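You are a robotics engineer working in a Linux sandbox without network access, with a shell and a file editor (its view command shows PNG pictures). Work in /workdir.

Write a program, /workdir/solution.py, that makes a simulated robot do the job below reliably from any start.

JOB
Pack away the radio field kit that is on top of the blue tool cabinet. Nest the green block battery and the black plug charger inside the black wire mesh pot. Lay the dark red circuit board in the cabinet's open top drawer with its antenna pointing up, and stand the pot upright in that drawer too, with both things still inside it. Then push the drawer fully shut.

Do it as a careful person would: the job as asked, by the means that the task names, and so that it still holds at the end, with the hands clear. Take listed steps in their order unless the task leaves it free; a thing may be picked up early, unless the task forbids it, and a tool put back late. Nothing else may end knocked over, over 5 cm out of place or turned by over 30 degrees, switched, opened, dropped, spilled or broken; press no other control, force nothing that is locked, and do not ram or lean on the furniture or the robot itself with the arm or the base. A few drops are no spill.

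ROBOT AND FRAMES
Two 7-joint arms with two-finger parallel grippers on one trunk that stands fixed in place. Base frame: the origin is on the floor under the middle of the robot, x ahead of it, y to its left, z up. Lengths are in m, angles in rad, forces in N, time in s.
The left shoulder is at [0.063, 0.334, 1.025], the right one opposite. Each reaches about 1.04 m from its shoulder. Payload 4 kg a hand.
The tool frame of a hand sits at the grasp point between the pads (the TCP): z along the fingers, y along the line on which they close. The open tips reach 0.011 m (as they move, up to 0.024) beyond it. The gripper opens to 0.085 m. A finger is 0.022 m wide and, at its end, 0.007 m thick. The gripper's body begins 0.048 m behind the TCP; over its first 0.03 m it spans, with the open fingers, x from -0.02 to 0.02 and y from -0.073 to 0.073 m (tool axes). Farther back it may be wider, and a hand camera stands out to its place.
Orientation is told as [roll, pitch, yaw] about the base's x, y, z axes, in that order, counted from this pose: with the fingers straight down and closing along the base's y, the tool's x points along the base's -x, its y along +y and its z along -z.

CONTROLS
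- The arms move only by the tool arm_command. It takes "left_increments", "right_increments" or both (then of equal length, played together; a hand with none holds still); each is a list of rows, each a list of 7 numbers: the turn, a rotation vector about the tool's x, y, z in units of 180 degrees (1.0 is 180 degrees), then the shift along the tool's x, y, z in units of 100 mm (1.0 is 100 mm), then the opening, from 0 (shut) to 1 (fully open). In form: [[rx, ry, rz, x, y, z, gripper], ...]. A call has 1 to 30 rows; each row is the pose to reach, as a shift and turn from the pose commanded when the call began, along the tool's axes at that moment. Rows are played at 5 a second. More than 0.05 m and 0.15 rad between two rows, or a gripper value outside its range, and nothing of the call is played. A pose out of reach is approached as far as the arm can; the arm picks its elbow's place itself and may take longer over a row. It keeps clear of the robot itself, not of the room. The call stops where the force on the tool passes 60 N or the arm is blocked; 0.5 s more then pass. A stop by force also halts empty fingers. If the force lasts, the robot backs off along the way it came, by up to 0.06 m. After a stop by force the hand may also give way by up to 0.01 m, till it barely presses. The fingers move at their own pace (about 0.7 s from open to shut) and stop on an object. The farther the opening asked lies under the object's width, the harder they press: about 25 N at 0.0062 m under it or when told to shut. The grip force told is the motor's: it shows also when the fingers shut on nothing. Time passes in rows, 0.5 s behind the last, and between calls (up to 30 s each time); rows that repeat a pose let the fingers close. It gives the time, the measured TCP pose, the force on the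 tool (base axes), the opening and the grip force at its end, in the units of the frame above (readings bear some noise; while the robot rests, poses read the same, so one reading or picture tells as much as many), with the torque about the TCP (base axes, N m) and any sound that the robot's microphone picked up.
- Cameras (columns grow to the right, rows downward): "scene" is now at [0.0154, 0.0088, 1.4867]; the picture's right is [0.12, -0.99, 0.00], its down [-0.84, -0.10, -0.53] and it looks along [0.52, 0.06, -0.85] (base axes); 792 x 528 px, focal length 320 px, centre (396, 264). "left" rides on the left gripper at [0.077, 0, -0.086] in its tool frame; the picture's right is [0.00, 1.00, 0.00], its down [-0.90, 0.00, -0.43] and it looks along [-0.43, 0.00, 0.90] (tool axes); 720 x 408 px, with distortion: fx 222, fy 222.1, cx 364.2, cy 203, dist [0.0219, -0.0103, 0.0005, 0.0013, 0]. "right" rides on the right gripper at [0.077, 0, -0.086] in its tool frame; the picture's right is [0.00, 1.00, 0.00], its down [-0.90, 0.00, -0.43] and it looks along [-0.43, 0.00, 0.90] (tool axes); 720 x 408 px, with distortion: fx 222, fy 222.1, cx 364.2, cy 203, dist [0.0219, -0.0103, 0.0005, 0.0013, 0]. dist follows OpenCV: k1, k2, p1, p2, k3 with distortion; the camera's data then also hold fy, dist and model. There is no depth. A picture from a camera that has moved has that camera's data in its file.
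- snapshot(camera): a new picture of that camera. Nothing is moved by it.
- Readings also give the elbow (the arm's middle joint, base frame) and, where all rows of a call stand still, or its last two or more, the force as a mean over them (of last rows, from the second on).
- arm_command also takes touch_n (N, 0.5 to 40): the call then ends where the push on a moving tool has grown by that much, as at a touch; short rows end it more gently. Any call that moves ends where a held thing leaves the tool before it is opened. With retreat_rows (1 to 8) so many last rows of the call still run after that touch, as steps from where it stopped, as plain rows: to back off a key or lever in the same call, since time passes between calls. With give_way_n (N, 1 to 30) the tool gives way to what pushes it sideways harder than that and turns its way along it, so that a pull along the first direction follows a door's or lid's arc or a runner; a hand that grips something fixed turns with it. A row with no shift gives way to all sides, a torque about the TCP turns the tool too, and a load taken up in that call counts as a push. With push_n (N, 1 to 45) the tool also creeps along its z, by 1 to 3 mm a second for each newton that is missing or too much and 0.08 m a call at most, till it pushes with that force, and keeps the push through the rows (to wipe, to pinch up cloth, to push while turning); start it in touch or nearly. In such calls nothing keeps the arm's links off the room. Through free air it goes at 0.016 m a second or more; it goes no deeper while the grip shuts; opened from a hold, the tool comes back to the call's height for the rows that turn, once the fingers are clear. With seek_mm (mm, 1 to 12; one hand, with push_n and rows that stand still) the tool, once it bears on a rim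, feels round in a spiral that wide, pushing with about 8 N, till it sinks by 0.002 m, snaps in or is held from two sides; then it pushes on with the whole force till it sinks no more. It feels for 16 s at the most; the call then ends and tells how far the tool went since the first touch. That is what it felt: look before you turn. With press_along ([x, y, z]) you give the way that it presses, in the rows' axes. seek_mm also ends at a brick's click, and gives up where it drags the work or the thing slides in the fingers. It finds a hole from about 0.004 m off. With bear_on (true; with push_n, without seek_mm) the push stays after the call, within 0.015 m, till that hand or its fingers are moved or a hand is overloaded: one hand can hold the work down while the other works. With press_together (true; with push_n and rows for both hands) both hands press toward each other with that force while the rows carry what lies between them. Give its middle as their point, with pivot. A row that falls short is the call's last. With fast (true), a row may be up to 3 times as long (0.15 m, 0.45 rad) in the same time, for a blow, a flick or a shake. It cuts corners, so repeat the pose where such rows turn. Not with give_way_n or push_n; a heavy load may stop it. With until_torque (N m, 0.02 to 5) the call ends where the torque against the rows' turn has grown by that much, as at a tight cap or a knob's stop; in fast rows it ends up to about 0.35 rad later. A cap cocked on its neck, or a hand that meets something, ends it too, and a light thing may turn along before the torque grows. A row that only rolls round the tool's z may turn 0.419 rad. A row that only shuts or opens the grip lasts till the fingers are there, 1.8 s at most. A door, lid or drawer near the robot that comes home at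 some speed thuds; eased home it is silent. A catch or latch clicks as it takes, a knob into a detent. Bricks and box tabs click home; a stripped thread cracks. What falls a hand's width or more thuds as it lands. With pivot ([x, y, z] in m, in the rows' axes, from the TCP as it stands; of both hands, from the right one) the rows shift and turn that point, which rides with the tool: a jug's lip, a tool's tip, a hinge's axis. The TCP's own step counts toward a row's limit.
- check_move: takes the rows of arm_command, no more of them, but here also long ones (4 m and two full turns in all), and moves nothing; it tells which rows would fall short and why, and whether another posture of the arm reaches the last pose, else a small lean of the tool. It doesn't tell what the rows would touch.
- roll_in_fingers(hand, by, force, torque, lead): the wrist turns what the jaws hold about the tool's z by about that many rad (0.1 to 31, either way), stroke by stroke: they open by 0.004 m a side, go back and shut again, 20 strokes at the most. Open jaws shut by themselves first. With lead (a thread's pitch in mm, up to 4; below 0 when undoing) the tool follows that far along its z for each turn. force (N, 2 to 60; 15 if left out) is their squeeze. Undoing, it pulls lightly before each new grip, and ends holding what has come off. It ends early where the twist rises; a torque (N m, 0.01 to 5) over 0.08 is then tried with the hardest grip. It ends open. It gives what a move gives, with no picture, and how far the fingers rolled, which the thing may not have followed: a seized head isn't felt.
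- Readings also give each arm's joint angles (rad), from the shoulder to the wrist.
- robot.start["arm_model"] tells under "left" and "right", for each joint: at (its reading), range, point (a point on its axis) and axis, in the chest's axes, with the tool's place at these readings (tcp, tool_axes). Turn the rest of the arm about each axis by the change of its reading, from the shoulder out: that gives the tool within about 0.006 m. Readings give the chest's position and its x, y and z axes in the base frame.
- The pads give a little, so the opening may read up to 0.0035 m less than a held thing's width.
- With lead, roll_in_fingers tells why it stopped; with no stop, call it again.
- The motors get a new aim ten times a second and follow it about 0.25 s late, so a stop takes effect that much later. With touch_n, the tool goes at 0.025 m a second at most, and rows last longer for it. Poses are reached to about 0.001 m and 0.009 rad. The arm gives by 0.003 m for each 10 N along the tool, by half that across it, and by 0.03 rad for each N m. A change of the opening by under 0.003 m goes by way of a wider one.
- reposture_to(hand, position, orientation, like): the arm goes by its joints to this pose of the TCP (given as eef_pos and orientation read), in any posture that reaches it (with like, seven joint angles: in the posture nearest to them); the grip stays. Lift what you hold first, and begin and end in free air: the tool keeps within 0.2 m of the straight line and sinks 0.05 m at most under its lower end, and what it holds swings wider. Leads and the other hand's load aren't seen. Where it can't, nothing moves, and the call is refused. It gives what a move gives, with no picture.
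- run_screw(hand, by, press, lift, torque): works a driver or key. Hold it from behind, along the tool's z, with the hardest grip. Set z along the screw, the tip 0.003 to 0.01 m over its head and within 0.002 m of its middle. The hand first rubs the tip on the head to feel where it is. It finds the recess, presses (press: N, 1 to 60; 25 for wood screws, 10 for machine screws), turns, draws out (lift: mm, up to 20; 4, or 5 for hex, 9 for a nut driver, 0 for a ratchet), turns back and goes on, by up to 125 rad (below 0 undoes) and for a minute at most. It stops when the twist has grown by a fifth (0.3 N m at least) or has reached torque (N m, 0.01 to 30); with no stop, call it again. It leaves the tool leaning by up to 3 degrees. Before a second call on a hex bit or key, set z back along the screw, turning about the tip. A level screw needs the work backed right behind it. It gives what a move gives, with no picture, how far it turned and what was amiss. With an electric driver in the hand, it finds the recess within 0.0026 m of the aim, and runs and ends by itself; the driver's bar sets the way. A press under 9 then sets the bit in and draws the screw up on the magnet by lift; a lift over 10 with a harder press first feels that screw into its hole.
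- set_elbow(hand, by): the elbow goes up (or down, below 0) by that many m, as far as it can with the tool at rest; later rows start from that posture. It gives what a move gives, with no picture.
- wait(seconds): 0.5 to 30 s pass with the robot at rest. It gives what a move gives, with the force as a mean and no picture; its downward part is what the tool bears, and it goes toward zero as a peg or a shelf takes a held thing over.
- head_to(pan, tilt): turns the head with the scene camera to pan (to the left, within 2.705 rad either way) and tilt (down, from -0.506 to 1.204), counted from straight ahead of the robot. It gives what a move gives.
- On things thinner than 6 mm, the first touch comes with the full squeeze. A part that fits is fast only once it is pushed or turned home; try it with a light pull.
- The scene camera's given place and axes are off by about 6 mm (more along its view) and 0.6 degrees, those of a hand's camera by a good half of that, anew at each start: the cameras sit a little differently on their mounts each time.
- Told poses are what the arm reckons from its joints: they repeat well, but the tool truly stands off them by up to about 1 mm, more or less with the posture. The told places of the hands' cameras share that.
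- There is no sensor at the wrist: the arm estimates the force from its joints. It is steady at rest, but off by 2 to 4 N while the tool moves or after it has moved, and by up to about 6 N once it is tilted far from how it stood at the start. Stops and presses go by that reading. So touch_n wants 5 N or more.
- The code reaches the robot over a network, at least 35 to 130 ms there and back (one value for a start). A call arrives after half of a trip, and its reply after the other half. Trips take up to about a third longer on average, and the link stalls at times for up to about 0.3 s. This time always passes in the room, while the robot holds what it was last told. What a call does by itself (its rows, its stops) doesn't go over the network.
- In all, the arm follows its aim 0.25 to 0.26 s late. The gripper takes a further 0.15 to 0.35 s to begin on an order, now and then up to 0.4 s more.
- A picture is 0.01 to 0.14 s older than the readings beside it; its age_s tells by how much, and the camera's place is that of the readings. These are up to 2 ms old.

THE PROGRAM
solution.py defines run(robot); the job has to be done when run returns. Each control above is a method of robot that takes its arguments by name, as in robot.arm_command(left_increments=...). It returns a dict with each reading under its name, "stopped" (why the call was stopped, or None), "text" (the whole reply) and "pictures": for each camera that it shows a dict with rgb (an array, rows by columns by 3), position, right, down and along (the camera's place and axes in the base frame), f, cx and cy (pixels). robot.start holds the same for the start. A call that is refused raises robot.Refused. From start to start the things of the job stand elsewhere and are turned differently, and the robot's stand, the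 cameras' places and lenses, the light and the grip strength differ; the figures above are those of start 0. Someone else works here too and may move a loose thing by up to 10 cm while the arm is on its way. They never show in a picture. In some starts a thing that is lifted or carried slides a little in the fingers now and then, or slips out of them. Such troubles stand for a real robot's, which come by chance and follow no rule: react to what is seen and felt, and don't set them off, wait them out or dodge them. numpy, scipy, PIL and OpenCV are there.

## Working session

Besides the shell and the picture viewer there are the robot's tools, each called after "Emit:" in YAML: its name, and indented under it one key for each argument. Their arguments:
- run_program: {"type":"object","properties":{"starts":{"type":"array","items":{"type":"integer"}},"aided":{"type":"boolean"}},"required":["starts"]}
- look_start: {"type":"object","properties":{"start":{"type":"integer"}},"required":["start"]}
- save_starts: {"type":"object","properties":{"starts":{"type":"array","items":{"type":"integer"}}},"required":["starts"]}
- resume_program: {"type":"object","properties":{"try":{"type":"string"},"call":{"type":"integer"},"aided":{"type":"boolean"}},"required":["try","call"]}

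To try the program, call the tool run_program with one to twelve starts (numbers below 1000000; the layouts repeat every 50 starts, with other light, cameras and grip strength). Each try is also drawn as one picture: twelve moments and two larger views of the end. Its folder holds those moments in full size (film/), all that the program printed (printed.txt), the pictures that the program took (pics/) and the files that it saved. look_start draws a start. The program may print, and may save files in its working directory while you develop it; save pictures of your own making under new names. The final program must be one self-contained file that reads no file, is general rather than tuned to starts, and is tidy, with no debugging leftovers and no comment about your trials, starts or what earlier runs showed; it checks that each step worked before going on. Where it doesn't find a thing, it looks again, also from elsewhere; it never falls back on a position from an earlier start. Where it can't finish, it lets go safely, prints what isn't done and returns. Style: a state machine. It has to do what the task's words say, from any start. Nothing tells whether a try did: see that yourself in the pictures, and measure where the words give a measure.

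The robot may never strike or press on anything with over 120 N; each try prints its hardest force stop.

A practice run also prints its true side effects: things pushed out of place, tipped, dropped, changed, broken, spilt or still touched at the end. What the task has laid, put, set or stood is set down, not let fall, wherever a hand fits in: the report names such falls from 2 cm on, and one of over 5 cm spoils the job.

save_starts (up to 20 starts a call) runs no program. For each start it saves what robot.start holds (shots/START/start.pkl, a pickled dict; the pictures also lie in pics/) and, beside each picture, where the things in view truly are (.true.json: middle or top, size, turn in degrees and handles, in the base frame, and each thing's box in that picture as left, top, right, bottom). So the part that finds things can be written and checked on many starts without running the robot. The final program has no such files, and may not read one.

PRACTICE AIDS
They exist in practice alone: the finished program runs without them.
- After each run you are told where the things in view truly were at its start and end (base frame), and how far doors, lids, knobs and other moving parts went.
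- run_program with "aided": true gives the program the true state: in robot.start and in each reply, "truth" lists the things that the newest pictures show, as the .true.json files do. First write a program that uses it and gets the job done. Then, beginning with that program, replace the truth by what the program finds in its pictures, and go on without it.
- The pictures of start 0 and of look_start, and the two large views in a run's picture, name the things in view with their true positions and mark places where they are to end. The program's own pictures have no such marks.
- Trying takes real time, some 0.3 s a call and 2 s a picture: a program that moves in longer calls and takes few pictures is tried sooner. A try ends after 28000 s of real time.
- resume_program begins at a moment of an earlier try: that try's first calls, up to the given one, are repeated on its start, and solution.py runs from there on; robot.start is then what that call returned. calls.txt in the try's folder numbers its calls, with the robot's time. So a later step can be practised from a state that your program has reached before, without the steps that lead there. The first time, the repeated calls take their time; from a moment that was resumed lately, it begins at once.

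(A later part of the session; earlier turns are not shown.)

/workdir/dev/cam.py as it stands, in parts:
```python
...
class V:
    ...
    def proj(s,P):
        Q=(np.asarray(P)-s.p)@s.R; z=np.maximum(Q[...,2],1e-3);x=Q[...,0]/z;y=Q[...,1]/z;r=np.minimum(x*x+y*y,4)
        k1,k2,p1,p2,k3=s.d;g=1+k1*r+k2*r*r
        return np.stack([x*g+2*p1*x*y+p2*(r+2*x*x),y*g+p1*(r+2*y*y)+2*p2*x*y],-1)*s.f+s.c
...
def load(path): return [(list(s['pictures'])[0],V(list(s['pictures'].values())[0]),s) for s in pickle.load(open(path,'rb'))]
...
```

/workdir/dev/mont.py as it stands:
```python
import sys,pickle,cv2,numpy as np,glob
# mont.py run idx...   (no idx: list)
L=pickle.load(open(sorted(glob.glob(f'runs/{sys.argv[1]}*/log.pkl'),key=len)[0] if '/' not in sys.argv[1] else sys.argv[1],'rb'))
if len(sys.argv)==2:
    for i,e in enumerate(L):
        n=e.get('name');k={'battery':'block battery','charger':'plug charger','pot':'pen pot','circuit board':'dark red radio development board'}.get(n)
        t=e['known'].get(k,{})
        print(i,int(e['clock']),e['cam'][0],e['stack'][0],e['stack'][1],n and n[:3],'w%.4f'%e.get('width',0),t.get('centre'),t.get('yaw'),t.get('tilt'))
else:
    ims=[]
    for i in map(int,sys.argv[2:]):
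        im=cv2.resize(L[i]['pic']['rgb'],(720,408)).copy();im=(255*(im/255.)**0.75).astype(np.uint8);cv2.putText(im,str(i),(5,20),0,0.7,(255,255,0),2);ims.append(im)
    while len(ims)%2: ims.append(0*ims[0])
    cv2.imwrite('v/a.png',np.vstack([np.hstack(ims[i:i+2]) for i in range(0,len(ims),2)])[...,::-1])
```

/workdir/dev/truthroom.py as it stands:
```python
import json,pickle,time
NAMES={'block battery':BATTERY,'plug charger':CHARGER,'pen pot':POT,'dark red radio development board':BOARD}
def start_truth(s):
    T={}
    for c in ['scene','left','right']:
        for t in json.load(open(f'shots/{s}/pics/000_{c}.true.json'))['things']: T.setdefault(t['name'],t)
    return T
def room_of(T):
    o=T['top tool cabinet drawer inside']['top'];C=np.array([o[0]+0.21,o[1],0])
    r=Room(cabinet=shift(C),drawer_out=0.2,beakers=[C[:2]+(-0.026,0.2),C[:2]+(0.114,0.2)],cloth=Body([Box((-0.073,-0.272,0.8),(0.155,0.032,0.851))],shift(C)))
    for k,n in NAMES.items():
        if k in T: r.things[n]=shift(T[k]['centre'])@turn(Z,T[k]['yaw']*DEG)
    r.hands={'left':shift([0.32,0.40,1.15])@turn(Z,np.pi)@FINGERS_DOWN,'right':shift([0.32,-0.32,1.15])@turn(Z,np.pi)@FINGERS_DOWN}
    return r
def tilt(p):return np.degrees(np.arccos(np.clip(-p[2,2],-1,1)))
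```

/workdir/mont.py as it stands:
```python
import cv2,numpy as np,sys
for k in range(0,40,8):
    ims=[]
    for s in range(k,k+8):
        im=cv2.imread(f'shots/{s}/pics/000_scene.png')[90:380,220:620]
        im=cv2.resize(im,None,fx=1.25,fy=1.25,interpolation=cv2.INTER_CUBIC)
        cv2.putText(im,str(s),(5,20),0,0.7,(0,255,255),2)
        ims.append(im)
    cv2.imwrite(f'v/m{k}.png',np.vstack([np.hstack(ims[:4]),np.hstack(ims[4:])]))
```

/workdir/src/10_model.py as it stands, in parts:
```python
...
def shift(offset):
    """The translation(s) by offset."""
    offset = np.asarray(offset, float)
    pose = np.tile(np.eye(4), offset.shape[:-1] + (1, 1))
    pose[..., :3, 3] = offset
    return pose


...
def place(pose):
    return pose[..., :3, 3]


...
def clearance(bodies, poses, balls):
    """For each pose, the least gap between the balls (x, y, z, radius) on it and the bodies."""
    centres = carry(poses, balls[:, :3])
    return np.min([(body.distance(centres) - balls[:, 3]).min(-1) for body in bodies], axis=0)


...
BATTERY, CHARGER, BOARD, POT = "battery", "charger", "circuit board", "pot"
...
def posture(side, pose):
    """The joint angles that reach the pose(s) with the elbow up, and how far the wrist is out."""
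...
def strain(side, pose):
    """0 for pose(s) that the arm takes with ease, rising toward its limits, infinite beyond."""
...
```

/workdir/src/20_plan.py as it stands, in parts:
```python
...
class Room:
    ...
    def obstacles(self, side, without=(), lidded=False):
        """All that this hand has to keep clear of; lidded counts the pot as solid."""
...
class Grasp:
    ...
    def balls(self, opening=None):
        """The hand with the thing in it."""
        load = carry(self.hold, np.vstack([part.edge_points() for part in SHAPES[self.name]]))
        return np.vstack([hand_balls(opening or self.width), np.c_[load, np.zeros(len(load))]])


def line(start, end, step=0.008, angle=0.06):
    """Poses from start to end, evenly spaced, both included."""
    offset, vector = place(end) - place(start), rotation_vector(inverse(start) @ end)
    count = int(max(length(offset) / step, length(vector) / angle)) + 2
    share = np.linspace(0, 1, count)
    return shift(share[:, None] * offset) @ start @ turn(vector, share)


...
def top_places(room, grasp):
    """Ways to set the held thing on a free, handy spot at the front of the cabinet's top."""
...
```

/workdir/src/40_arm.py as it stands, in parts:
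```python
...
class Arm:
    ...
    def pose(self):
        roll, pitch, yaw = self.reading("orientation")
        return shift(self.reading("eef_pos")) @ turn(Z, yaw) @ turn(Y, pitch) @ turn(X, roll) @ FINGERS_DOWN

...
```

Emit:
run_program:
  starts: [73,125,162,213,251,322,386,429,469,530,567,608]
  aided: true

```text
start 73: the program ran to its end; ended at 337 s after 227 calls; force stops 0; side effects: pen pot is still touched; picture: runs/014_start73/film.png
truly, at the start (base frame, m): block battery middle [0.963, 0.076, 0.874], turned 74.0 degrees; pen pot middle [0.764, -0.034, 0.899], turned -79.0 degrees; plug charger middle [0.806, 0.204, 0.862], turned 110.0 degrees; dark red radio development board middle [0.813, -0.224, 0.858], turned -3.0 degrees; top tool cabinet drawer inside top [0.716, -0.04, 0.706], turned -90.0 degrees; top tool cabinet drawer middle [0.619, -0.04, 0.741], slid to 0.2 (shut 0.0, open 0.375)
truly, at the end (base frame, m): block battery middle [0.781, -0.291, 0.885], turned 55.0 degrees; pen pot middle [0.762, -0.277, 0.905], turned -89.0 degrees; plug charger middle [0.756, -0.262, 0.892], turned -7.0 degrees; dark red radio development board middle [0.606, -0.18, 0.714], turned 147.0 degrees; top tool cabinet drawer inside top [0.716, -0.04, 0.706], turned -90.0 degrees; top tool cabinet drawer middle [0.619, -0.04, 0.741], slid to 0.2 (shut 0.0, open 0.375); blue dust cloth middle [0.971, -0.162, 0.853], its own corners [[0.855, -0.007, 0.855], [0.853, -0.305, 0.854], [1.077, -0.312, 0.855], [1.079, -0.015, 0.853]], 100% lying open; stub antenna middle [0.596, -0.126, 0.752], turned 147.0 degrees; radio module middle [0.602, -0.14, 0.723], turned 147.0 degrees
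truly, parts that move: top tool cabinet drawer slides from 0 (shut) to 375 (open) mm: 200 at the start, 200 to 200 on the way, 200 at the end; TARE key slides from 0 (shut) to 2 (open) mm: -0 at the start, -0 to -0 on the way, -0 at the end; hot plate switch turns from -12 (shut) to 12 (open) degrees: -12 at the start, -12 to -12 on the way, -12 at the end; hot plate heat knob turns from -120 (shut) to 120 (open) degrees: -0 at the start, -0 to -0 on the way, -0 at the end; hot plate cooling rotor turns from 0 (shut) to 360 (open) degrees: 0 at the start, 0 to 0 on the way, 0 at the end
  held off bat [0. 1. 6.] 13
  held off bat [-11.   0.  16.] 41
  nested [ 15. -13.  28.] 0
The battery is in the pot.
  nested [-7. 15. 35.] 90
The charger is in the pot.
  held off cir [-1.  1.  5.] 4
The circuit board is in the drawer.
  held off pot [-4. -1. 18.] 0
  held off pot [-4. -1. 17.] 1
SET_DOWN: the pot met something on its way down
  held off pot [-3. -1. 17.] 0
  held off pot [-4. -1. 17.] 0
SET_DOWN: the pot met something on its way down
  held off pot [-4. -0. 17.] 0
  held off pot [-4. -0. 18.] 0
SET_DOWN: the pot met something on its way down
  held off pot [-4. -1. 18.] 1
  held off pot [-4. -1. 17.] 1
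SET_DOWN: the pot met something on its way down
  held off pot [-3. -0. 18.] 0
  held off pot [-3. -0. 18.] 0
SET_DOWN: the pot met something on its way down
  held off pot [-4. -0. 18.] 1
  held off pot [-4. -1. 17.] 1
SET_DOWN: the pot met something on its way down
  held off pot [-3. -1. 17.] 1
  held off pot [-4. -0. 18.] 1
SET_DOWN: the pot met something on its way down
  held off pot [-4. -0. 17.] 0
  held off pot [-4. -0. 17.] 0
SET_DOWN: the pot met something on its way down
  held off pot [-5. -1. 18.] 1
  held off pot [-4. -1. 18.] 1
SET_DOWN: the pot met something on its way down
  held off pot [-4. -0. 17.] 0
  held off pot [-4.  0. 18.] 0
SET_DOWN: the pot met something on its way down
  held off pot [-4. -1. 17.] 1
  held off pot [-4. -1. 18.] 1
SET_DOWN: the pot met something on its way down
  held off pot [-4. -1. 18.] 1
  held off pot [-4. -1. 18.] 1
SET_DOWN: the pot met something on its way down
  held off pot [-4.  0. 17.] 0
  held off pot [-4.  0. 18.] 0
SET_DOWN: the pot met something on its way down
  held off pot [-4. -0. 17.] 0
  held off pot [-4. -1. 17.] 0
SET_DOWN: the pot met something on its way down
Not done: pot
elbow r-8>-3 r-8>-3

start 125: the program ran to its end; ended at 105 s after 52 calls; force stops 0; side effects: block battery is still touched; picture: runs/014_start125/film.png
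truly, at the start (base frame, m): block battery middle [0.916, 0.153, 0.874], turned -180.0 degrees; pen pot middle [0.7, -0.003, 0.899], turned 141.0 degrees; plug charger middle [0.857, 0.128, 0.862], turned 179.0 degrees; dark red radio development board middle [0.723, -0.23, 0.858], turned 162.0 degrees; top tool cabinet drawer inside top [0.666, 0.01, 0.706], turned -90.0 degrees; top tool cabinet drawer middle [0.569, 0.01, 0.741], slid to 0.2 (shut 0.0, open 0.375)
truly, at the end (base frame, m): block battery middle [0.912, 0.144, 0.888], turned 178.0 degrees; pen pot middle [0.7, -0.003, 0.899], turned 141.0 degrees; plug charger middle [0.857, 0.128, 0.862], turned 179.0 degrees; dark red radio development board middle [0.723, -0.23, 0.858], turned 162.0 degrees; top tool cabinet drawer inside top [0.666, 0.01, 0.706], turned -90.0 degrees; top tool cabinet drawer middle [0.569, 0.01, 0.741], slid to 0.2 (shut 0.0, open 0.375); empty beaker middle [0.85, 0.21, 0.897], turned -90.0 degrees; beaker of nuts middle [0.99, 0.21, 0.897], turned -90.0 degrees; blue dust cloth middle [0.921, -0.112, 0.853], its own corners [[0.805, 0.042, 0.855], [0.803, -0.255, 0.854], [1.027, -0.262, 0.855], [1.029, 0.035, 0.853]], 100% lying open; stub antenna middle [0.699, -0.18, 0.896], turned 162.0 degrees; radio module middle [0.708, -0.192, 0.867], turned 162.0 degrees; hot plate switch middle [0.836, 0.508, 0.844], turned to -12.0 degrees (shut -12.0, open 12.0); hot plate heat knob middle [0.834, 0.546, 0.849], turned to -0.0 degrees (shut -120.0, open 120.0); hot plate middle [0.89, 0.55, 0.841], turned -90.0 degrees; hot plate cooling rotor middle [0.976, 0.55, 0.862], turned to 0.0 degrees (shut 0.0, open 360.0); parts scale middle [0.665, 0.485, 0.811], turned -90.0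 degrees
truly, parts that move: top tool cabinet drawer slides from 0 (shut) to 375 (open) mm: 200 at the start, 200 to 200 on the way, 200 at the end; TARE key slides from 0 (shut) to 2 (open) mm: -0 at the start, -0 to -0 on the way, -0 at the end; hot plate switch turns from -12 (shut) to 12 (open) degrees: -12 at the start, -12 to -12 on the way, -12 at the end; hot plate heat knob turns from -120 (shut) to 120 (open) degrees: -0 at the start, -0 to -0 on the way, -0 at the end; hot plate cooling rotor turns from 0 (shut) to 360 (open) degrees: 0 at the start, 0 to 0 on the way, 0 at the end
GRASP: there is no way to put the battery down
RECOVER: there is no way to put the battery down
RECOVER: there is no way to put the battery down
RECOVER: there is no way to put the battery down
RECOVER: there is no way to put the battery down
RECOVER: there is no way to put the battery down
RECOVER: there is no way to put the battery down
RECOVER: there is no way to put the battery down
RECOVER: there is no way to put the battery down
RECOVER: there is no way to put the battery down
RECOVER: there is no way to put the battery down
RECOVER: there is no way to put the battery down
RECOVER: there is no way to put the battery down
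RECOVER: there is no way to put the battery down
Not done: battery, charger, circuit board, pot
elbow

start 162: the program ran to its end; ended at 426 s after 197 calls; force stops 0; side effects: none; picture: runs/014_start162/film.png
truly, at the start (base frame, m): block battery middle [0.736, 0.041, 0.874], turned 87.0 degrees; pen pot middle [0.642, -0.109, 0.899], turned -105.0 degrees; plug charger middle [0.81, 0.202, 0.862], turned 66.0 degrees; dark red radio development board middle [0.637, -0.274, 0.858], turned -3.0 degrees; top tool cabinet drawer inside top [0.566, -0.09, 0.706], turned -90.0 degrees; top tool cabinet drawer middle [0.469, -0.09, 0.741], slid to 0.2 (shut 0.0, open 0.375); stub antenna middle [0.673, -0.315, 0.896], turned -3.0 degrees; radio module middle [0.66, -0.306, 0.867], turned -3.0 degrees; purple pasted board middle [0.565, 0.54, 0.801], turned -78.0 degrees; TARE key middle [0.511, 0.347, 0.822], slid to -0.0 (shut 0.0, open 0.002); parts scale middle [0.565, 0.385, 0.811], turned -90.0 degrees; solder reel middle [0.645, 0.555, 0.813], turned -70.0 degrees
truly, at the end (base frame, m): block battery middle [0.691, -0.047, 0.719], turned 163.0 degrees; pen pot middle [0.69, -0.056, 0.755], turned -88.0 degrees; plug charger middle [0.691, -0.055, 0.74], turned 88.0 degrees; dark red radio development board middle [0.659, -0.265, 0.714], turned -3.0 degrees; top tool cabinet drawer middle [0.669, -0.09, 0.741], slid to 0.0 (shut 0.0, open 0.375); TARE key middle [0.511, 0.347, 0.822], slid to -0.0 (shut 0.0, open 0.002); parts scale middle [0.565, 0.385, 0.811], turned -90.0 degrees; purple pasted board middle [0.565, 0.54, 0.801], turned -78.0 degrees
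truly, parts that move: top tool cabinet drawer slides from 0 (shut) to 375 (open) mm: 200 at the start, 0 to 200 on the way, 0 at the end; TARE key slides from 0 (shut) to 2 (open) mm: -0 at the start, -0 to -0 on the way, -0 at the end; hot plate switch turns from -12 (shut) to 12 (open) degrees: -12 at the start, -12 to -12 on the way, -12 at the end; hot plate heat knob turns from -120 (shut) to 120 (open) degrees: -0 at the start, -0 to -0 on the way, -0 at the end; hot plate cooling rotor turns from 0 (shut) to 360 (open) degrees: 0 at the start, 0 to 0 on the way, 0 at the end; BTN0 button slides from 0 (shut) to 1 (open) mm: -0 at the start, -0 to -0 on the way, -0 at the end; BTN1 button slides from 0 (shut) to 1 (open) mm: -0 at the start, -0 to -0 on the way, -0 at the end; development board RESET button slides from 0 (shut) to 1 (open) mm: -0 at the start, -0 to -0 on the way, -0 at the end
  nested [ 2.  8. 13.] 90
The battery is in the pot.
The charger has been moved.
The charger has been moved.
  STOP 240.6 stopped in row 8 (right hand): the held thing left the tool; the commanded pose is now the
CARRY: the right arm did not get through: stopped in row 8 (right hand): the held thing left the tool; the commanded pose is now the measured one
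  nested [ 0.  0. 33.] 0
The charger is in the pot.
The circuit board is in the drawer.
The pot is in the drawer.
The drawer is shut; the job is done.
elbow

start 213: the program ran to its end; ended at 299 s after 158 calls; force stops 0; side effects: none; picture: runs/014_start213/film.png
truly, at the start (base frame, m): block battery middle [0.672, -0.077, 0.874], turned 22.0 degrees; pen pot middle [0.747, 0.111, 0.899], turned -82.0 degrees; plug charger middle [0.856, 0.119, 0.862], turned 96.0 degrees; dark red radio development board middle [0.706, -0.237, 0.858], turned -26.0 degrees; top tool cabinet drawer inside top [0.666, 0.01, 0.706], turned -90.0 degrees; top tool cabinet drawer middle [0.569, 0.01, 0.741], slid to 0.2 (shut 0.0, open 0.375); stub antenna middle [0.723, -0.289, 0.896], turned -26.0 degrees; radio module middle [0.715, -0.276, 0.867], turned -26.0 degrees
truly, at the end (base frame, m): block battery middle [0.777, 0.08, 0.719], turned 12.0 degrees; pen pot middle [0.792, 0.082, 0.755], turned -94.0 degrees; plug charger middle [0.793, 0.087, 0.741], turned -153.0 degrees; dark red radio development board middle [0.759, -0.164, 0.714], turned -10.0 degrees; top tool cabinet drawer middle [0.769, 0.01, 0.741], slid to -0.0 (shut 0.0, open 0.375); TARE key middle [0.611, 0.447, 0.822], slid to -0.0 (shut 0.0, open 0.002)
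truly, parts that move: top tool cabinet drawer slides from 0 (shut) to 375 (open) mm: 200 at the start, 0 to 200 on the way, -0 at the end; TARE key slides from 0 (shut) to 2 (open) mm: -0 at the start, -0 to -0 on the way, -0 at the end; hot plate switch turns from -12 (shut) to 12 (open) degrees: -12 at the start, -12 to -12 on the way, -12 at the end; hot plate heat knob turns from -120 (shut) to 120 (open) degrees: -0 at the start, -0 to -0 on the way, -0 at the end; development board RESET button slides from 0 (shut) to 1 (open) mm: -0 at the start, -0 to -0 on the way, -0 at the end; BTN0 button slides from 0 (shut) to 1 (open) mm: -0 at the start, -0 to -0 on the way, -0 at the end; BTN1 button slides from 0 (shut) to 1 (open) mm: -0 at the start, -0 to -0 on the way, -0 at the end
  nested [-6. -7. 13.] 90
The battery is in the pot.
  held off cha [ 2. -4.  1.] 0
  nested [13. -5. 38.] 67
The charger is in the pot.
The circuit board is in the drawer.
The pot is in the drawer.
The drawer is shut; the job is done.
elbow

start 251: the program ran to its end; ended at 277 s after 151 calls; force stops 0; side effects: none; picture: runs/014_start251/film.png
truly, at the start (base frame, m): block battery middle [0.913, 0.032, 0.874], turned -87.0 degrees; pen pot middle [0.705, -0.098, 0.899], turned -114.0 degrees; plug charger middle [0.681, 0.173, 0.862], turned 116.0 degrees; dark red radio development board middle [0.725, -0.306, 0.858], turned 14.0 degrees; top tool cabinet drawer inside top [0.666, -0.09, 0.706], turned -90.0 degrees; top tool cabinet drawer middle [0.569, -0.09, 0.741], slid to 0.2 (shut 0.0, open 0.375)
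truly, at the end (base frame, m): block battery middle [0.784, -0.066, 0.724], turned -100.0 degrees; pen pot middle [0.792, -0.056, 0.755], turned -98.0 degrees; plug charger middle [0.79, -0.046, 0.741], turned -174.0 degrees; dark red radio development board middle [0.758, -0.264, 0.714], turned -1.0 degrees; top tool cabinet drawer middle [0.769, -0.09, 0.741], slid to -0.0 (shut 0.0, open 0.375); TARE key middle [0.611, 0.347, 0.822], slid to -0.0 (shut 0.0, open 0.002)
truly, parts that move: top tool cabinet drawer slides from 0 (shut) to 375 (open) mm: 200 at the start, 0 to 200 on the way, -0 at the end; TARE key slides from 0 (shut) to 2 (open) mm: -0 at the start, -0 to -0 on the way, -0 at the end; hot plate switch turns from -12 (shut) to 12 (open) degrees: -12 at the start, -12 to -12 on the way, -12 at the end; hot plate heat knob turns from -120 (shut) to 120 (open) degrees: -0 at the start, -0 to -0 on the way, -0 at the end; hot plate cooling rotor turns from 0 (shut) to 360 (open) degrees: 0 at the start, 0 to 0 on the way, 0 at the end; BTN0 button slides from 0 (shut) to 1 (open) mm: -0 at the start, -0 to -0 on the way, -0 at the end; BTN1 button slides from 0 (shut) to 1 (open) mm: -0 at the start, -0 to -0 on the way, -0 at the end; development board RESET button slides from 0 (shut) to 1 (open) mm: -0 at the start, -0 to -0 on the way, -0 at the end
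  nested [-5.  1. 17.] 90
The battery is in the pot.
  nested [ 2. 11. 36.] 64
The charger is in the pot.
The circuit board is in the drawer.
The pot is in the drawer.
The drawer is shut; the job is done.
elbow r10>4 r-10>-5 r9>3

start 322: the program ran to its end; ended at 305 s after 166 calls; force stops 0; side effects: none; picture: runs/014_start322/film.png
truly, at the start (base frame, m): block battery middle [0.859, 0.027, 0.874], turned 174.0 degrees; pen pot middle [0.767, 0.029, 0.899], turned 8.0 degrees; plug charger middle [0.815, 0.198, 0.862], turned 101.0 degrees; dark red radio development board middle [0.782, -0.241, 0.858], turned 81.0 degrees; top tool cabinet drawer inside top [0.716, -0.04, 0.706], turned -90.0 degrees; top tool cabinet drawer middle [0.619, -0.04, 0.741], slid to 0.2 (shut 0.0, open 0.375); TARE key middle [0.661, 0.397, 0.822], slid to -0.0 (shut 0.0, open 0.002)
truly, at the end (base frame, m): block battery middle [0.834, -0.007, 0.719], turned -45.0 degrees; pen pot middle [0.841, -0.001, 0.755], turned 8.0 degrees; plug charger middle [0.849, 0.0, 0.759], turned 3.0 degrees; dark red radio development board middle [0.823, -0.215, 0.714], turned 155.0 degrees; top tool cabinet drawer middle [0.819, -0.04, 0.741], slid to -0.0 (shut 0.0, open 0.375)
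truly, parts that move: top tool cabinet drawer slides from 0 (shut) to 375 (open) mm: 200 at the start, 0 to 200 on the way, -0 at the end; TARE key slides from 0 (shut) to 2 (open) mm: -0 at the start, -0 to -0 on the way, -0 at the end; hot plate switch turns from -12 (shut) to 12 (open) degrees: -12 at the start, -12 to -12 on the way, -12 at the end; hot plate heat knob turns from -120 (shut) to 120 (open) degrees: -0 at the start, -0 to -0 on the way, -0 at the end; hot plate cooling rotor turns from 0 (shut) to 360 (open) degrees: 0 at the start, 0 to 0 on the way, 0 at the end; BTN0 button slides from 0 (shut) to 1 (open) mm: -0 at the start, -0 to -0 on the way, -0 at the end; BTN1 button slides from 0 (shut) to 1 (open) mm: -0 at the start, -0 to -0 on the way, -0 at the end; development board RESET button slides from 0 (shut) to 1 (open) mm: -0 at the start, -0 to -0 on the way, -0 at the end
GRASP: the fingers did not get the pot
  nested [-3. -1. 28.] 0
The battery is in the pot.
  nested [ 9.  0. 52.] 90
The charger is in the pot.
The circuit board is in the drawer.
  held off pot [-4.  1.  0.] 1
  held off pot [-3.  1. -0.] 1
The pot is in the drawer.
The drawer is shut; the job is done.
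elbow

start 386: the program ran to its end; ended at 275 s after 147 calls; force stops 0; side effects: none; picture: runs/014_start386/film.png
truly, at the start (base frame, m): block battery middle [0.883, 0.052, 0.874], turned 137.0 degrees; pen pot middle [0.762, -0.057, 0.899], turned -52.0 degrees; plug charger middle [0.919, 0.248, 0.862], turned 7.0 degrees; dark red radio development board middle [0.776, -0.224, 0.858], turned 86.0 degrees; top tool cabinet drawer inside top [0.716, -0.04, 0.706], turned -90.0 degrees; top tool cabinet drawer middle [0.619, -0.04, 0.741], slid to 0.2 (shut 0.0, open 0.375)
truly, at the end (base frame, m): plug charger middle [0.843, 0.028, 0.74], turned -133.0 degrees; top tool cabinet drawer middle [0.819, -0.04, 0.741], slid to -0.0 (shut 0.0, open 0.375)
truly, parts that move: top tool cabinet drawer slides from 0 (shut) to 375 (open) mm: 200 at the start, 0 to 200 on the way, -0 at the end; TARE key slides from 0 (shut) to 2 (open) mm: -0 at the start, -0 to -0 on the way, -0 at the end; hot plate switch turns from -12 (shut) to 12 (open) degrees: -12 at the start, -12 to -12 on the way, -12 at the end; hot plate heat knob turns from -120 (shut) to 120 (open) degrees: -0 at the start, -0 to -0 on the way, -0 at the end; BTN1 button slides from 0 (shut) to 1 (open) mm: -0 at the start, -0 to -0 on the way, -0 at the end; development board RESET button slides from 0 (shut) to 1 (open) mm: -0 at the start, -0 to -0 on the way, -0 at the end; BTN0 button slides from 0 (shut) to 1 (open) mm: -0 at the start, -0 to -0 on the way, -0 at the end; hot plate cooling rotor turns from 0 (shut) to 360 (open) degrees: 0 at the start, 0 to 0 on the way, 0 at the end
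  nested [ 7. -1. 13.] 90
The battery is in the pot.
  held off cha [-1. -3. -1.] 0
  nested [ 1.  0. 33.] 0
The charger is in the pot.
The circuit board is in the drawer.
  held off pot [ 2.  3. -1.] 0
  held off pot [ 1.  3. -1.] 0
The pot is in the drawer.
The drawer is shut; the job is done.
elbow l-12>-3

start 429: the program ran to its end; ended at 287 s after 145 calls; force stops 0; side effects: none; picture: runs/014_start429/film.png
truly, at the start (base frame, m): block battery middle [0.794, 0.199, 0.874], turned 3.0 degrees; pen pot middle [0.839, 0.014, 0.899], turned 46.0 degrees; plug charger middle [0.871, 0.145, 0.862], turned -61.0 degrees; dark red radio development board middle [0.811, -0.215, 0.858], turned 165.0 degrees; top tool cabinet drawer inside top [0.766, 0.01, 0.706], turned -90.0 degrees; top tool cabinet drawer middle [0.669, 0.01, 0.741], slid to 0.2 (shut 0.0, open 0.375)
truly, at the end (base frame, m): block battery middle [0.902, 0.004, 0.724], turned -107.0 degrees; pen pot middle [0.894, 0.007, 0.755], turned 89.0 degrees; plug charger middle [0.893, 0.004, 0.749], turned -163.0 degrees; dark red radio development board middle [0.858, -0.2, 0.714], turned 45.0 degrees; top tool cabinet drawer middle [0.869, 0.01, 0.741], slid to -0.0 (shut 0.0, open 0.375)
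truly, parts that move: top tool cabinet drawer slides from 0 (shut) to 375 (open) mm: 200 at the start, 0 to 200 on the way, -0 at the end; TARE key slides from 0 (shut) to 2 (open) mm: -0 at the start, -0 to -0 on the way, -0 at the end; hot plate switch turns from -12 (shut) to 12 (open) degrees: -12 at the start, -12 to -12 on the way, -12 at the end; hot plate heat knob turns from -120 (shut) to 120 (open) degrees: -0 at the start, -0 to -0 on the way, -0 at the end; BTN0 button slides from 0 (shut) to 1 (open) mm: -0 at the start, -0 to -0 on the way, -0 at the end; development board RESET button slides from 0 (shut) to 1 (open) mm: -0 at the start, -0 to -0 on the way, -0 at the end
  held off bat [7. 0. 6.] 2
  nested [10. -5. 17.] 90
The battery is in the pot.
  nested [-4.  0. 42.] 0
The charger is in the pot.
The circuit board is in the drawer.
  held off pot [ 2.  3. -0.] 1
  held off pot [2. 3. 0.] 0
The pot is in the drawer.
The drawer is shut; the job is done.
elbow l-9>-3

start 469: the program ran to its end; ended at 243 s after 137 calls; force stops 0; side effects: none; picture: runs/014_start469/film.png
truly, at the start (base frame, m): block battery middle [0.75, 0.25, 0.874], turned 73.0 degrees; pen pot middle [0.717, 0.044, 0.899], turned 124.0 degrees; plug charger middle [0.697, 0.255, 0.862], turned -83.0 degrees; dark red radio development board middle [0.733, -0.268, 0.858], turned 91.0 degrees; top tool cabinet drawer inside top [0.666, 0.01, 0.706], turned -90.0 degrees; top tool cabinet drawer middle [0.569, 0.01, 0.741], slid to 0.2 (shut 0.0, open 0.375); stub antenna middle [0.772, -0.229, 0.896], turned 91.0 degrees; radio module middle [0.764, -0.242, 0.867], turned 91.0 degrees
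truly, at the end (base frame, m): block battery middle [0.784, 0.059, 0.735], turned 168.0 degrees; pen pot middle [0.791, 0.077, 0.755], turned 121.0 degrees; plug charger middle [0.788, 0.081, 0.728], turned 176.0 degrees; dark red radio development board middle [0.76, -0.13, 0.714], turned 150.0 degrees; top tool cabinet drawer middle [0.769, 0.01, 0.741], slid to -0.0 (shut 0.0, open 0.375); TARE key middle [0.611, 0.447, 0.822], slid to -0.0 (shut 0.0, open 0.002)
truly, parts that move: top tool cabinet drawer slides from 0 (shut) to 375 (open) mm: 200 at the start, 0 to 200 on the way, -0 at the end; TARE key slides from 0 (shut) to 2 (open) mm: -0 at the start, -0 to -0 on the way, -0 at the end; hot plate switch turns from -12 (shut) to 12 (open) degrees: -12 at the start, -12 to -12 on the way, -12 at the end; hot plate heat knob turns from -120 (shut) to 120 (open) degrees: -0 at the start, -0 to -0 on the way, -0 at the end; hot plate cooling rotor turns from 0 (shut) to 360 (open) degrees: 0 at the start, 0 to 0 on the way, 0 at the end; BTN1 button slides from 0 (shut) to 1 (open) mm: -0 at the start, -0 to -0 on the way, -0 at the end; BTN0 button slides from 0 (shut) to 1 (open) mm: -0 at the start, -0 to -0 on the way, -0 at the end; development board RESET button slides from 0 (shut) to 1 (open) mm: -0 at the start, -0 to -0 on the way, -0 at the end
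  nested [  1. -12.  28.] 0
The battery is in the pot.
  nested [-4.  4. 22.] 90
The charger is in the pot.
The circuit board is in the drawer.
The pot is in the drawer.
The drawer is shut; the job is done.
elbow l9>3

start 530: the program ran to its end; ended at 240 s after 122 calls; force stops 0; side effects: none; picture: runs/014_start530/film.png
truly, at the start (base frame, m): block battery middle [0.821, -0.034, 0.874], turned -76.0 degrees; pen pot middle [0.698, -0.001, 0.899], turned 102.0 degrees; plug charger middle [0.599, 0.141, 0.862], turned -98.0 degrees; dark red radio development board middle [0.588, -0.127, 0.858], turned -180.0 degrees; top tool cabinet drawer inside top [0.566, -0.09, 0.706], turned -90.0 degrees; top tool cabinet drawer middle [0.469, -0.09, 0.741], slid to 0.2 (shut 0.0, open 0.375); stub antenna middle [0.55, -0.087, 0.896], turned -180.0 degrees; radio module middle [0.563, -0.096, 0.867], turned -180.0 degrees; TARE key middle [0.511, 0.347, 0.822], slid to -0.0 (shut 0.0, open 0.002)
truly, at the end (base frame, m): block battery middle [0.687, -0.019, 0.735], turned -69.0 degrees; pen pot middle [0.69, -0.02, 0.755], turned 88.0 degrees; plug charger middle [0.704, -0.033, 0.787], turned -28.0 degrees; dark red radio development board middle [0.658, -0.23, 0.714], turned 150.0 degrees; top tool cabinet drawer middle [0.669, -0.09, 0.741], slid to -0.0 (shut 0.0, open 0.375); TARE key middle [0.511, 0.347, 0.822], slid to -0.0 (shut 0.0, open 0.002); parts scale middle [0.565, 0.385, 0.811], turned -90.0 degrees
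truly, parts that move: top tool cabinet drawer slides from 0 (shut) to 375 (open) mm: 200 at the start, 0 to 200 on the way, -0 at the end; TARE key slides from 0 (shut) to 2 (open) mm: -0 at the start, -0 to -0 on the way, -0 at the end; hot plate switch turns from -12 (shut) to 12 (open) degrees: -12 at the start, -12 to -12 on the way, -12 at the end; hot plate heat knob turns from -120 (shut) to 120 (open) degrees: -0 at the start, -0 to -0 on the way, -0 at the end; BTN1 button slides from 0 (shut) to 1 (open) mm: -0 at the start, -0 to -0 on the way, -0 at the end; BTN0 button slides from 0 (shut) to 1 (open) mm: -0 at the start, -0 to -0 on the way, -0 at the end; development board RESET button slides from 0 (shut) to 1 (open) mm: -0 at the start, -0 to -0 on the way, -0 at the end
  held off bat [-2. -1.  4.] 13
  nested [-1.  1. 28.] 0
The battery is in the pot.
  held off cha [11. -1. 10.] 91
  nested [17. -8. 82.] 75
The charger is in the pot.
The circuit board is in the drawer.
The pot is in the drawer.
The drawer is shut; the job is done.
elbow

start 567: the program ran to its end; ended at 727 s after 478 calls; force stops 0; side effects: none; picture: runs/014_start567/film.png
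truly, at the start (base frame, m): block battery middle [0.543, -0.021, 0.874], turned 106.0 degrees; pen pot middle [0.768, 0.004, 0.899], turned 0.0 degrees; plug charger middle [0.634, -0.006, 0.862], turned -62.0 degrees; dark red radio development board middle [0.566, -0.266, 0.858], turned -41.0 degrees; top tool cabinet drawer inside top [0.516, -0.09, 0.706], turned -90.0 degrees; top tool cabinet drawer middle [0.419, -0.09, 0.741], slid to 0.2 (shut 0.0, open 0.375); stub antenna middle [0.569, -0.321, 0.896], turned -41.0 degrees; radio module middle [0.565, -0.306, 0.867], turned -41.0 degrees; TARE key middle [0.461, 0.347, 0.822], slid to -0.0 (shut 0.0, open 0.002); empty beaker middle [0.7, 0.11, 0.897], turned -90.0 degrees; parts scale middle [0.515, 0.385, 0.811], turned -90.0 degrees
truly, at the end (base frame, m): block battery middle [0.453, 0.002, 0.735], turned -72.0 degrees; pen pot middle [0.439, 0.017, 0.755], turned 50.0 degrees; plug charger middle [0.437, 0.021, 0.763], turned -74.0 degrees; dark red radio development board middle [0.404, -0.23, 0.714], turned 4.0 degrees; top tool cabinet drawer inside top [0.516, -0.09, 0.706], turned -90.0 degrees; top tool cabinet drawer middle [0.419, -0.09, 0.741], slid to 0.2 (shut 0.0, open 0.375); empty beaker middle [0.7, 0.11, 0.897], turned -90.0 degrees; beaker of nuts middle [0.84, 0.11, 0.897], turned -90.0 degrees; blue dust cloth middle [0.771, -0.212, 0.853], its own corners [[0.655, -0.058, 0.855], [0.653, -0.355, 0.854], [0.877, -0.362, 0.855], [0.879, -0.065, 0.853]], 100% lying open; stub antenna middle [0.444, -0.267, 0.752], turned 4.0 degrees; hot plate switch middle [0.686, 0.408, 0.844], turned to -12.0 degrees (shut -12.0, open 12.0); TARE key middle [0.461, 0.347, 0.822], slid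 to -0.0 (shut 0.0, open 0.002); radio module middle [0.431, -0.26, 0.723], turned 4.0 degrees; parts scale middle [0.515, 0.385, 0.811], turned -90.0 degrees
truly, parts that move: top tool cabinet drawer slides from 0 (shut) to 375 (open) mm: 200 at the start, 200 to 200 on the way, 200 at the end; TARE key slides from 0 (shut) to 2 (open) mm: -0 at the start, -0 to -0 on the way, -0 at the end; hot plate switch turns from -12 (shut) to 12 (open) degrees: -12 at the start, -12 to -12 on the way, -12 at the end; hot plate heat knob turns from -120 (shut) to 120 (open) degrees: -0 at the start, -0 to -0 on the way, -0 at the end; BTN1 button slides from 0 (shut) to 1 (open) mm: -0 at the start, -0 to -0 on the way, -0 at the end; power source slide switch slides from 0 (shut) to 3 (open) mm: 0 at the start, 0 to 0 on the way, 0 at the end
  nested [  0. -15.  28.] 0
The battery is in the pot.
  nested [ 1.  4. 57.] 91
The charger is in the pot.
The circuit board is in the drawer.
  held off pot [ 5. -0.  2.] 5
The pot is in the drawer.
SHUT: the drawer is not shut
SHUT: the drawer is not shut
SHUT: the drawer is not shut
SHUT: the drawer is not shut
SHUT: the drawer is not shut
SHUT: the drawer is not shut
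SHUT: the drawer is not shut
SHUT: the drawer is not shut
SHUT: the drawer is not shut
SHUT: the drawer is not shut
SHUT: the drawer is not shut
SHUT: the drawer is not shut
SHUT: the drawer is not shut
SHUT: the drawer is not shut
Not done: 
elbow r8>6 l-8>-6 l-8>-1 r8>6 l-8>-6 l-8>-6 l-8>-2 r8>6

start 608: the program ran to its end; ended at 262 s after 143 calls; force stops 0; side effects: none; picture: runs/014_start608/film.png
truly, at the start (base frame, m): block battery middle [0.831, 0.011, 0.874], turned 23.0 degrees; pen pot middle [0.648, -0.072, 0.899], turned 5.0 degrees; plug charger middle [0.659, 0.254, 0.862], turned 171.0 degrees; dark red radio development board middle [0.678, -0.276, 0.858], turned 66.0 degrees; top tool cabinet drawer inside top [0.616, -0.04, 0.706], turned -90.0 degrees; top tool cabinet drawer middle [0.519, -0.04, 0.741], slid to 0.2 (shut 0.0, open 0.375); stub antenna middle [0.73, -0.258, 0.896], turned 66.0 degrees; radio module middle [0.717, -0.266, 0.867], turned 66.0 degrees
truly, at the end (base frame, m): block battery middle [0.746, 0.003, 0.724], turned 14.0 degrees; pen pot middle [0.74, -0.004, 0.755], turned 20.0 degrees; plug charger middle [0.737, -0.007, 0.749], turned -71.0 degrees; dark red radio development board middle [0.709, -0.216, 0.714], turned -9.0 degrees; top tool cabinet drawer middle [0.719, -0.04, 0.741], slid to -0.0 (shut 0.0, open 0.375); TARE key middle [0.561, 0.397, 0.822], slid to -0.0 (shut 0.0, open 0.002)
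truly, parts that move: top tool cabinet drawer slides from 0 (shut) to 375 (open) mm: 200 at the start, 0 to 200 on the way, -0 at the end; TARE key slides from 0 (shut) to 2 (open) mm: -0 at the start, -0 to -0 on the way, -0 at the end; hot plate switch turns from -12 (shut) to 12 (open) degrees: -12 at the start, -12 to -12 on the way, -12 at the end; hot plate heat knob turns from -120 (shut) to 120 (open) degrees: -0 at the start, -0 to -0 on the way, -0 at the end; hot plate cooling rotor turns from 0 (shut) to 360 (open) degrees: 0 at the start, 0 to 0 on the way, 0 at the end; BTN0 button slides from 0 (shut) to 1 (open) mm: -0 at the start, -0 to -0 on the way, -0 at the end; BTN1 button slides from 0 (shut) to 1 (open) mm: -0 at the start, -0 to -0 on the way, -0 at the end; development board RESET button slides from 0 (shut) to 1 (open) mm: -0 at the start, -0 to -0 on the way, -0 at the end
  nested [ 8.  6. 17.] 90
The battery is in the pot.
  nested [-5. -1. 42.] 0
The charger is in the pot.
The circuit board is in the drawer.
The pot is in the drawer.
The drawer is shut; the job is done.
elbow r-8>-3
```

```bash
cd /workdir
python3 dev/mont.py 014_start162 | cut -c1-80 | sed -n 10,26p; python3 - <<'EOF'
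import pickle,numpy as np
C=pickle.load(open('runs/014_start322/calls.pkl','rb'))
for c,a,r in C:
    if 55<r['clock']<80: print(c,a,r['clock'],r['left_grip_width'],r['left_gripper_force'],r['left_eef_pos'],(r['stopped'] or '')[:40])
EOF
cat > dev/t5.py <<'EOF'
import sys
for f in('src/10_model.py','src/20_plan.py','dev/truthroom.py'):exec(open(f).read())
L=pickle.load(open('runs/014_start125/log.pkl','rb'))
e=[e for e in L if e['stack'][0]=='check_hold'][0]
r=room_of(start_truth(25));g=Grasp(BATTERY,e['cam'],e['tool'],e['hold'],e['width'],0.05,0)
print(e['cam'],e['width'],tilt(g.pose),posture(g.side,g.pose),strain(g.side,g.pose))
ch=top_places(r,g);print(len(ch),[(round(c,1),np.round(place(d),2)) for c,a,d in ch[:3]])
B=r.obstacles(g.side,without=[BATTERY],lidded=True)
print([round(float(clearance([b],g.pose,g.balls())),4) for b in B])
for back in(0,.03,.07,.12):
    P=line(g.pose,g.pose@shift(-back*Z));print(back,clearance(B,P,g.balls()).min(),clearance(B,P[-1],g.balls()),[float(strain(g.side,shift(h*Z)@P[-1])) for h in(0,.04,.08,.12)])
EOF
python3 dev/t5.py
```

```text
9 99 r look nest bat w0.0848 [0.644, -0.104, 0.863] 147.0 90
10 140 l reach run cha w0.0604 [0.837, 0.191, 0.862] 67.0 0
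11 172 l reach run cha w0.0524 [0.862, 0.18, 0.862] 67.0 0
12 186 l reach run cha w0.0604 [0.862, 0.18, 0.862] 67.0 0
13 195 l check_hold replan cha w0.0384 [0.861, 0.185, 0.886] 72.0 0
14 203 l check_hold replan cha w0.0384 [0.632, 0.17, 0.886] 73.0 21
15 213 l set_down run cha w0.0488 [0.635, 0.169, 0.862] 73.0 0
16 226 r reach run cha w0.0600 [0.635, 0.169, 0.862] 73.0 0
17 235 r check_hold replan cha w0.0360 [0.633, 0.161, 0.882] 73.0 0
18 248 r look survey cha w0.0852 [0.688, 0.037, 0.862] -105.0 0
19 254 r look survey cha w0.0852 [0.688, 0.037, 0.862] -105.0 0
20 265 l look survey cha w0.0848 [0.688, 0.037, 0.862] -105.0 0
21 271 l look survey cha w0.0848 [0.688, 0.037, 0.862] -105.0 0
22 284 r reach run cha w0.0604 [0.688, 0.037, 0.862] -105.0 0
23 292 r check_hold replan cha w0.0360 [0.688, 0.032, 0.885] -105.0 0
24 306 r carry run cha w0.0360 [0.643, -0.108, 0.991] 75.0 23
25 306 r check_hold replan cha w0.0360 [0.643, -0.109, 0.991] 75.0 23
arm_command {} 56.0 0.028 0.1 [0.7493, 0.072, 1.0046] 
arm_command {} 57.3 0.028 0.0 [0.7491, 0.0701, 1.003] 
arm_command {'touch_n': 7.0} 60.3 0.028 0.0 [0.7703, 0.0669, 0.9493] 
arm_command {} 61.9 0.0 34.8 [0.7702, 0.0669, 0.9488] 
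arm_command {} 63.1 0.0 33.9 [0.7702, 0.0669, 0.9489] 
arm_command {} 64.7 0.028 0.0 [0.7702, 0.0669, 0.9488] 
arm_command {} 66.0 0.028 0.1 [0.7702, 0.0669, 0.9488] 
arm_command {} 68.5 0.028 0.1 [0.7497, 0.0704, 1.0044] 
arm_command {} 69.7 0.028 0.0 [0.7498, 0.0704, 1.0038] 
arm_command {} 74.1 0.028 0.0 [0.3195, 0.4013, 1.1507] 
arm_command {} 75.1 0.028 0.0 [0.3203, 0.4013, 1.1507] 
arm_command {} 77.7 0.028 0.1 [0.3203, 0.4013, 1.1507] 
right 0.0326 67.51581980326813 (array([ 0.31180366,  1.40090501,  0.        ,  0.3955    , -1.22187483,
        0.67133117,  1.5734488 ]), np.float64(0.7210773406722429)) 0.5745396212127594
67 [(np.float64(2.1), array([0.7 , 0.25, 0.89])), (np.float64(2.1), array([0.7 , 0.27, 0.89])), (np.float64(2.2), array([0.7 , 0.23, 0.89]))]
[0.0178, 0.5358, 0.0265, 0.0521, 0.4661, 0.0093, 0.0243, 0.0724, 0.0349]
0 0.009270169870370167 0.009270169870370167 [0.5745396212127594, 0.6180397070165599, 0.7536771037682646, inf]
0.03 -0.0013814731362734103 0.0012855589917704219 [0.06803391337044323, 0.08257308638799155, 0.15022426859372412, 0.29389277419077864]
0.07 -0.0012639631920360207 0.018527958948212124 [0.06888490523942173, 0.01959637727053046, 4.802092069551791e-05, 0.0]
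0.12 -0.0013814731362734103 0.018938828291807173 [0.14197797415213956, 0.06436197549216381, 0.014686902574225709, 0.0]
```

```bash
cd /workdir && cat > dev/data.py <<'EOF'
import pickle,glob,numpy as np,cv2
KEY={'battery':'block battery','charger':'plug charger','pot':'pen pot','circuit board':'dark red radio development board'}
def runs(pat='runs/0*'):
    for f in sorted(glob.glob(pat+'/log.pkl')): yield f.split('/')[1],pickle.load(open(f,'rb'))
def sheet(ims,cols,path='v/a.png'):
    ims=list(ims)
    while len(ims)%cols: ims.append(0*ims[0])
    cv2.imwrite(path,np.vstack([np.hstack(ims[i:i+cols]) for i in range(0,len(ims),cols)])[...,::-1])
def crop(rgb,c,r,size=240,label='',gamma=0.7):
    M=np.array([[2*r/size,0,c[0]-r],[0,2*r/size,c[1]-r]],float)
    im=cv2.warpAffine(rgb,M,(size,size),flags=cv2.INTER_CUBIC|cv2.WARP_INVERSE_MAP);im=(255*(im/255.)**gamma).astype(np.uint8)
    cv2.putText(im,label,(2,12),0,0.42,(255,255,0));return im
EOF
python3 - <<'EOF'
exec(open('dev/data.py').read());exec(open('dev/cam.py').read())
A=[];B=[]
for n,L in runs():
    w=[e['width'] for e in L if e.get('name')=='pot' and e['stack'][0]=='check_hold']
    print(n,np.round(w[:4],4),[e['known']['pen pot']['centre'] for e in L[4:11:3]] if '322' in n else '')
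    for i,e in enumerate(L):
        if e.get('name')=='charger' and e['stack'][1]=='nest':
            v=V(e['pic']);A.append(crop(v.rgb,v.proj(np.array(e['known']['pen pot']['centre'])),70,label=f"{n[9:]}:{i} z{e['known']['plug charger']['centre'][2]}"))
    h=[(i,e) for i,e in enumerate(L) if e.get('name')=='charger' and e['stack'][0]=='carry']
    if h: B.append(crop(h[0][1]['pic']['rgb'],(364,235),90,label=f"{n[9:]}:{h[0][0]}"))
sheet(A[:16]+B[:16],8)
EOF
```

```text
009_start0 [0.0058 0.0058] 
010_start23 [] 
010_start26 [0.0065 0.0065] 
010_start28 [0.0058 0.0058] 
010_start3 [0.0076 0.0068] 
010_start32 [0.0055 0.0055] 
010_start9 [0.0071 0.0071 0.0063 0.0063] 
014_start125 [] 
014_start162 [0.0056 0.0056] 
014_start213 [0.0056 0.0056] 
014_start251 [0.0056 0.0056] 
014_start322 [0.0068 0.0068] [[0.767, 0.029, 0.899], [0.785, -0.055, 0.899], [0.785, -0.055, 0.899]]
014_start386 [0.0053 0.0053] 
014_start429 [0.0068 0.0068] 
014_start469 [0.0055 0.0055] 
014_start530 [0.0059 0.0059] 
014_start567 [0.0066 0.0059] 
014_start608 [0.004 0.004] 
014_start73 [0.0048 0.0048 0.0048 0.0048] 
```

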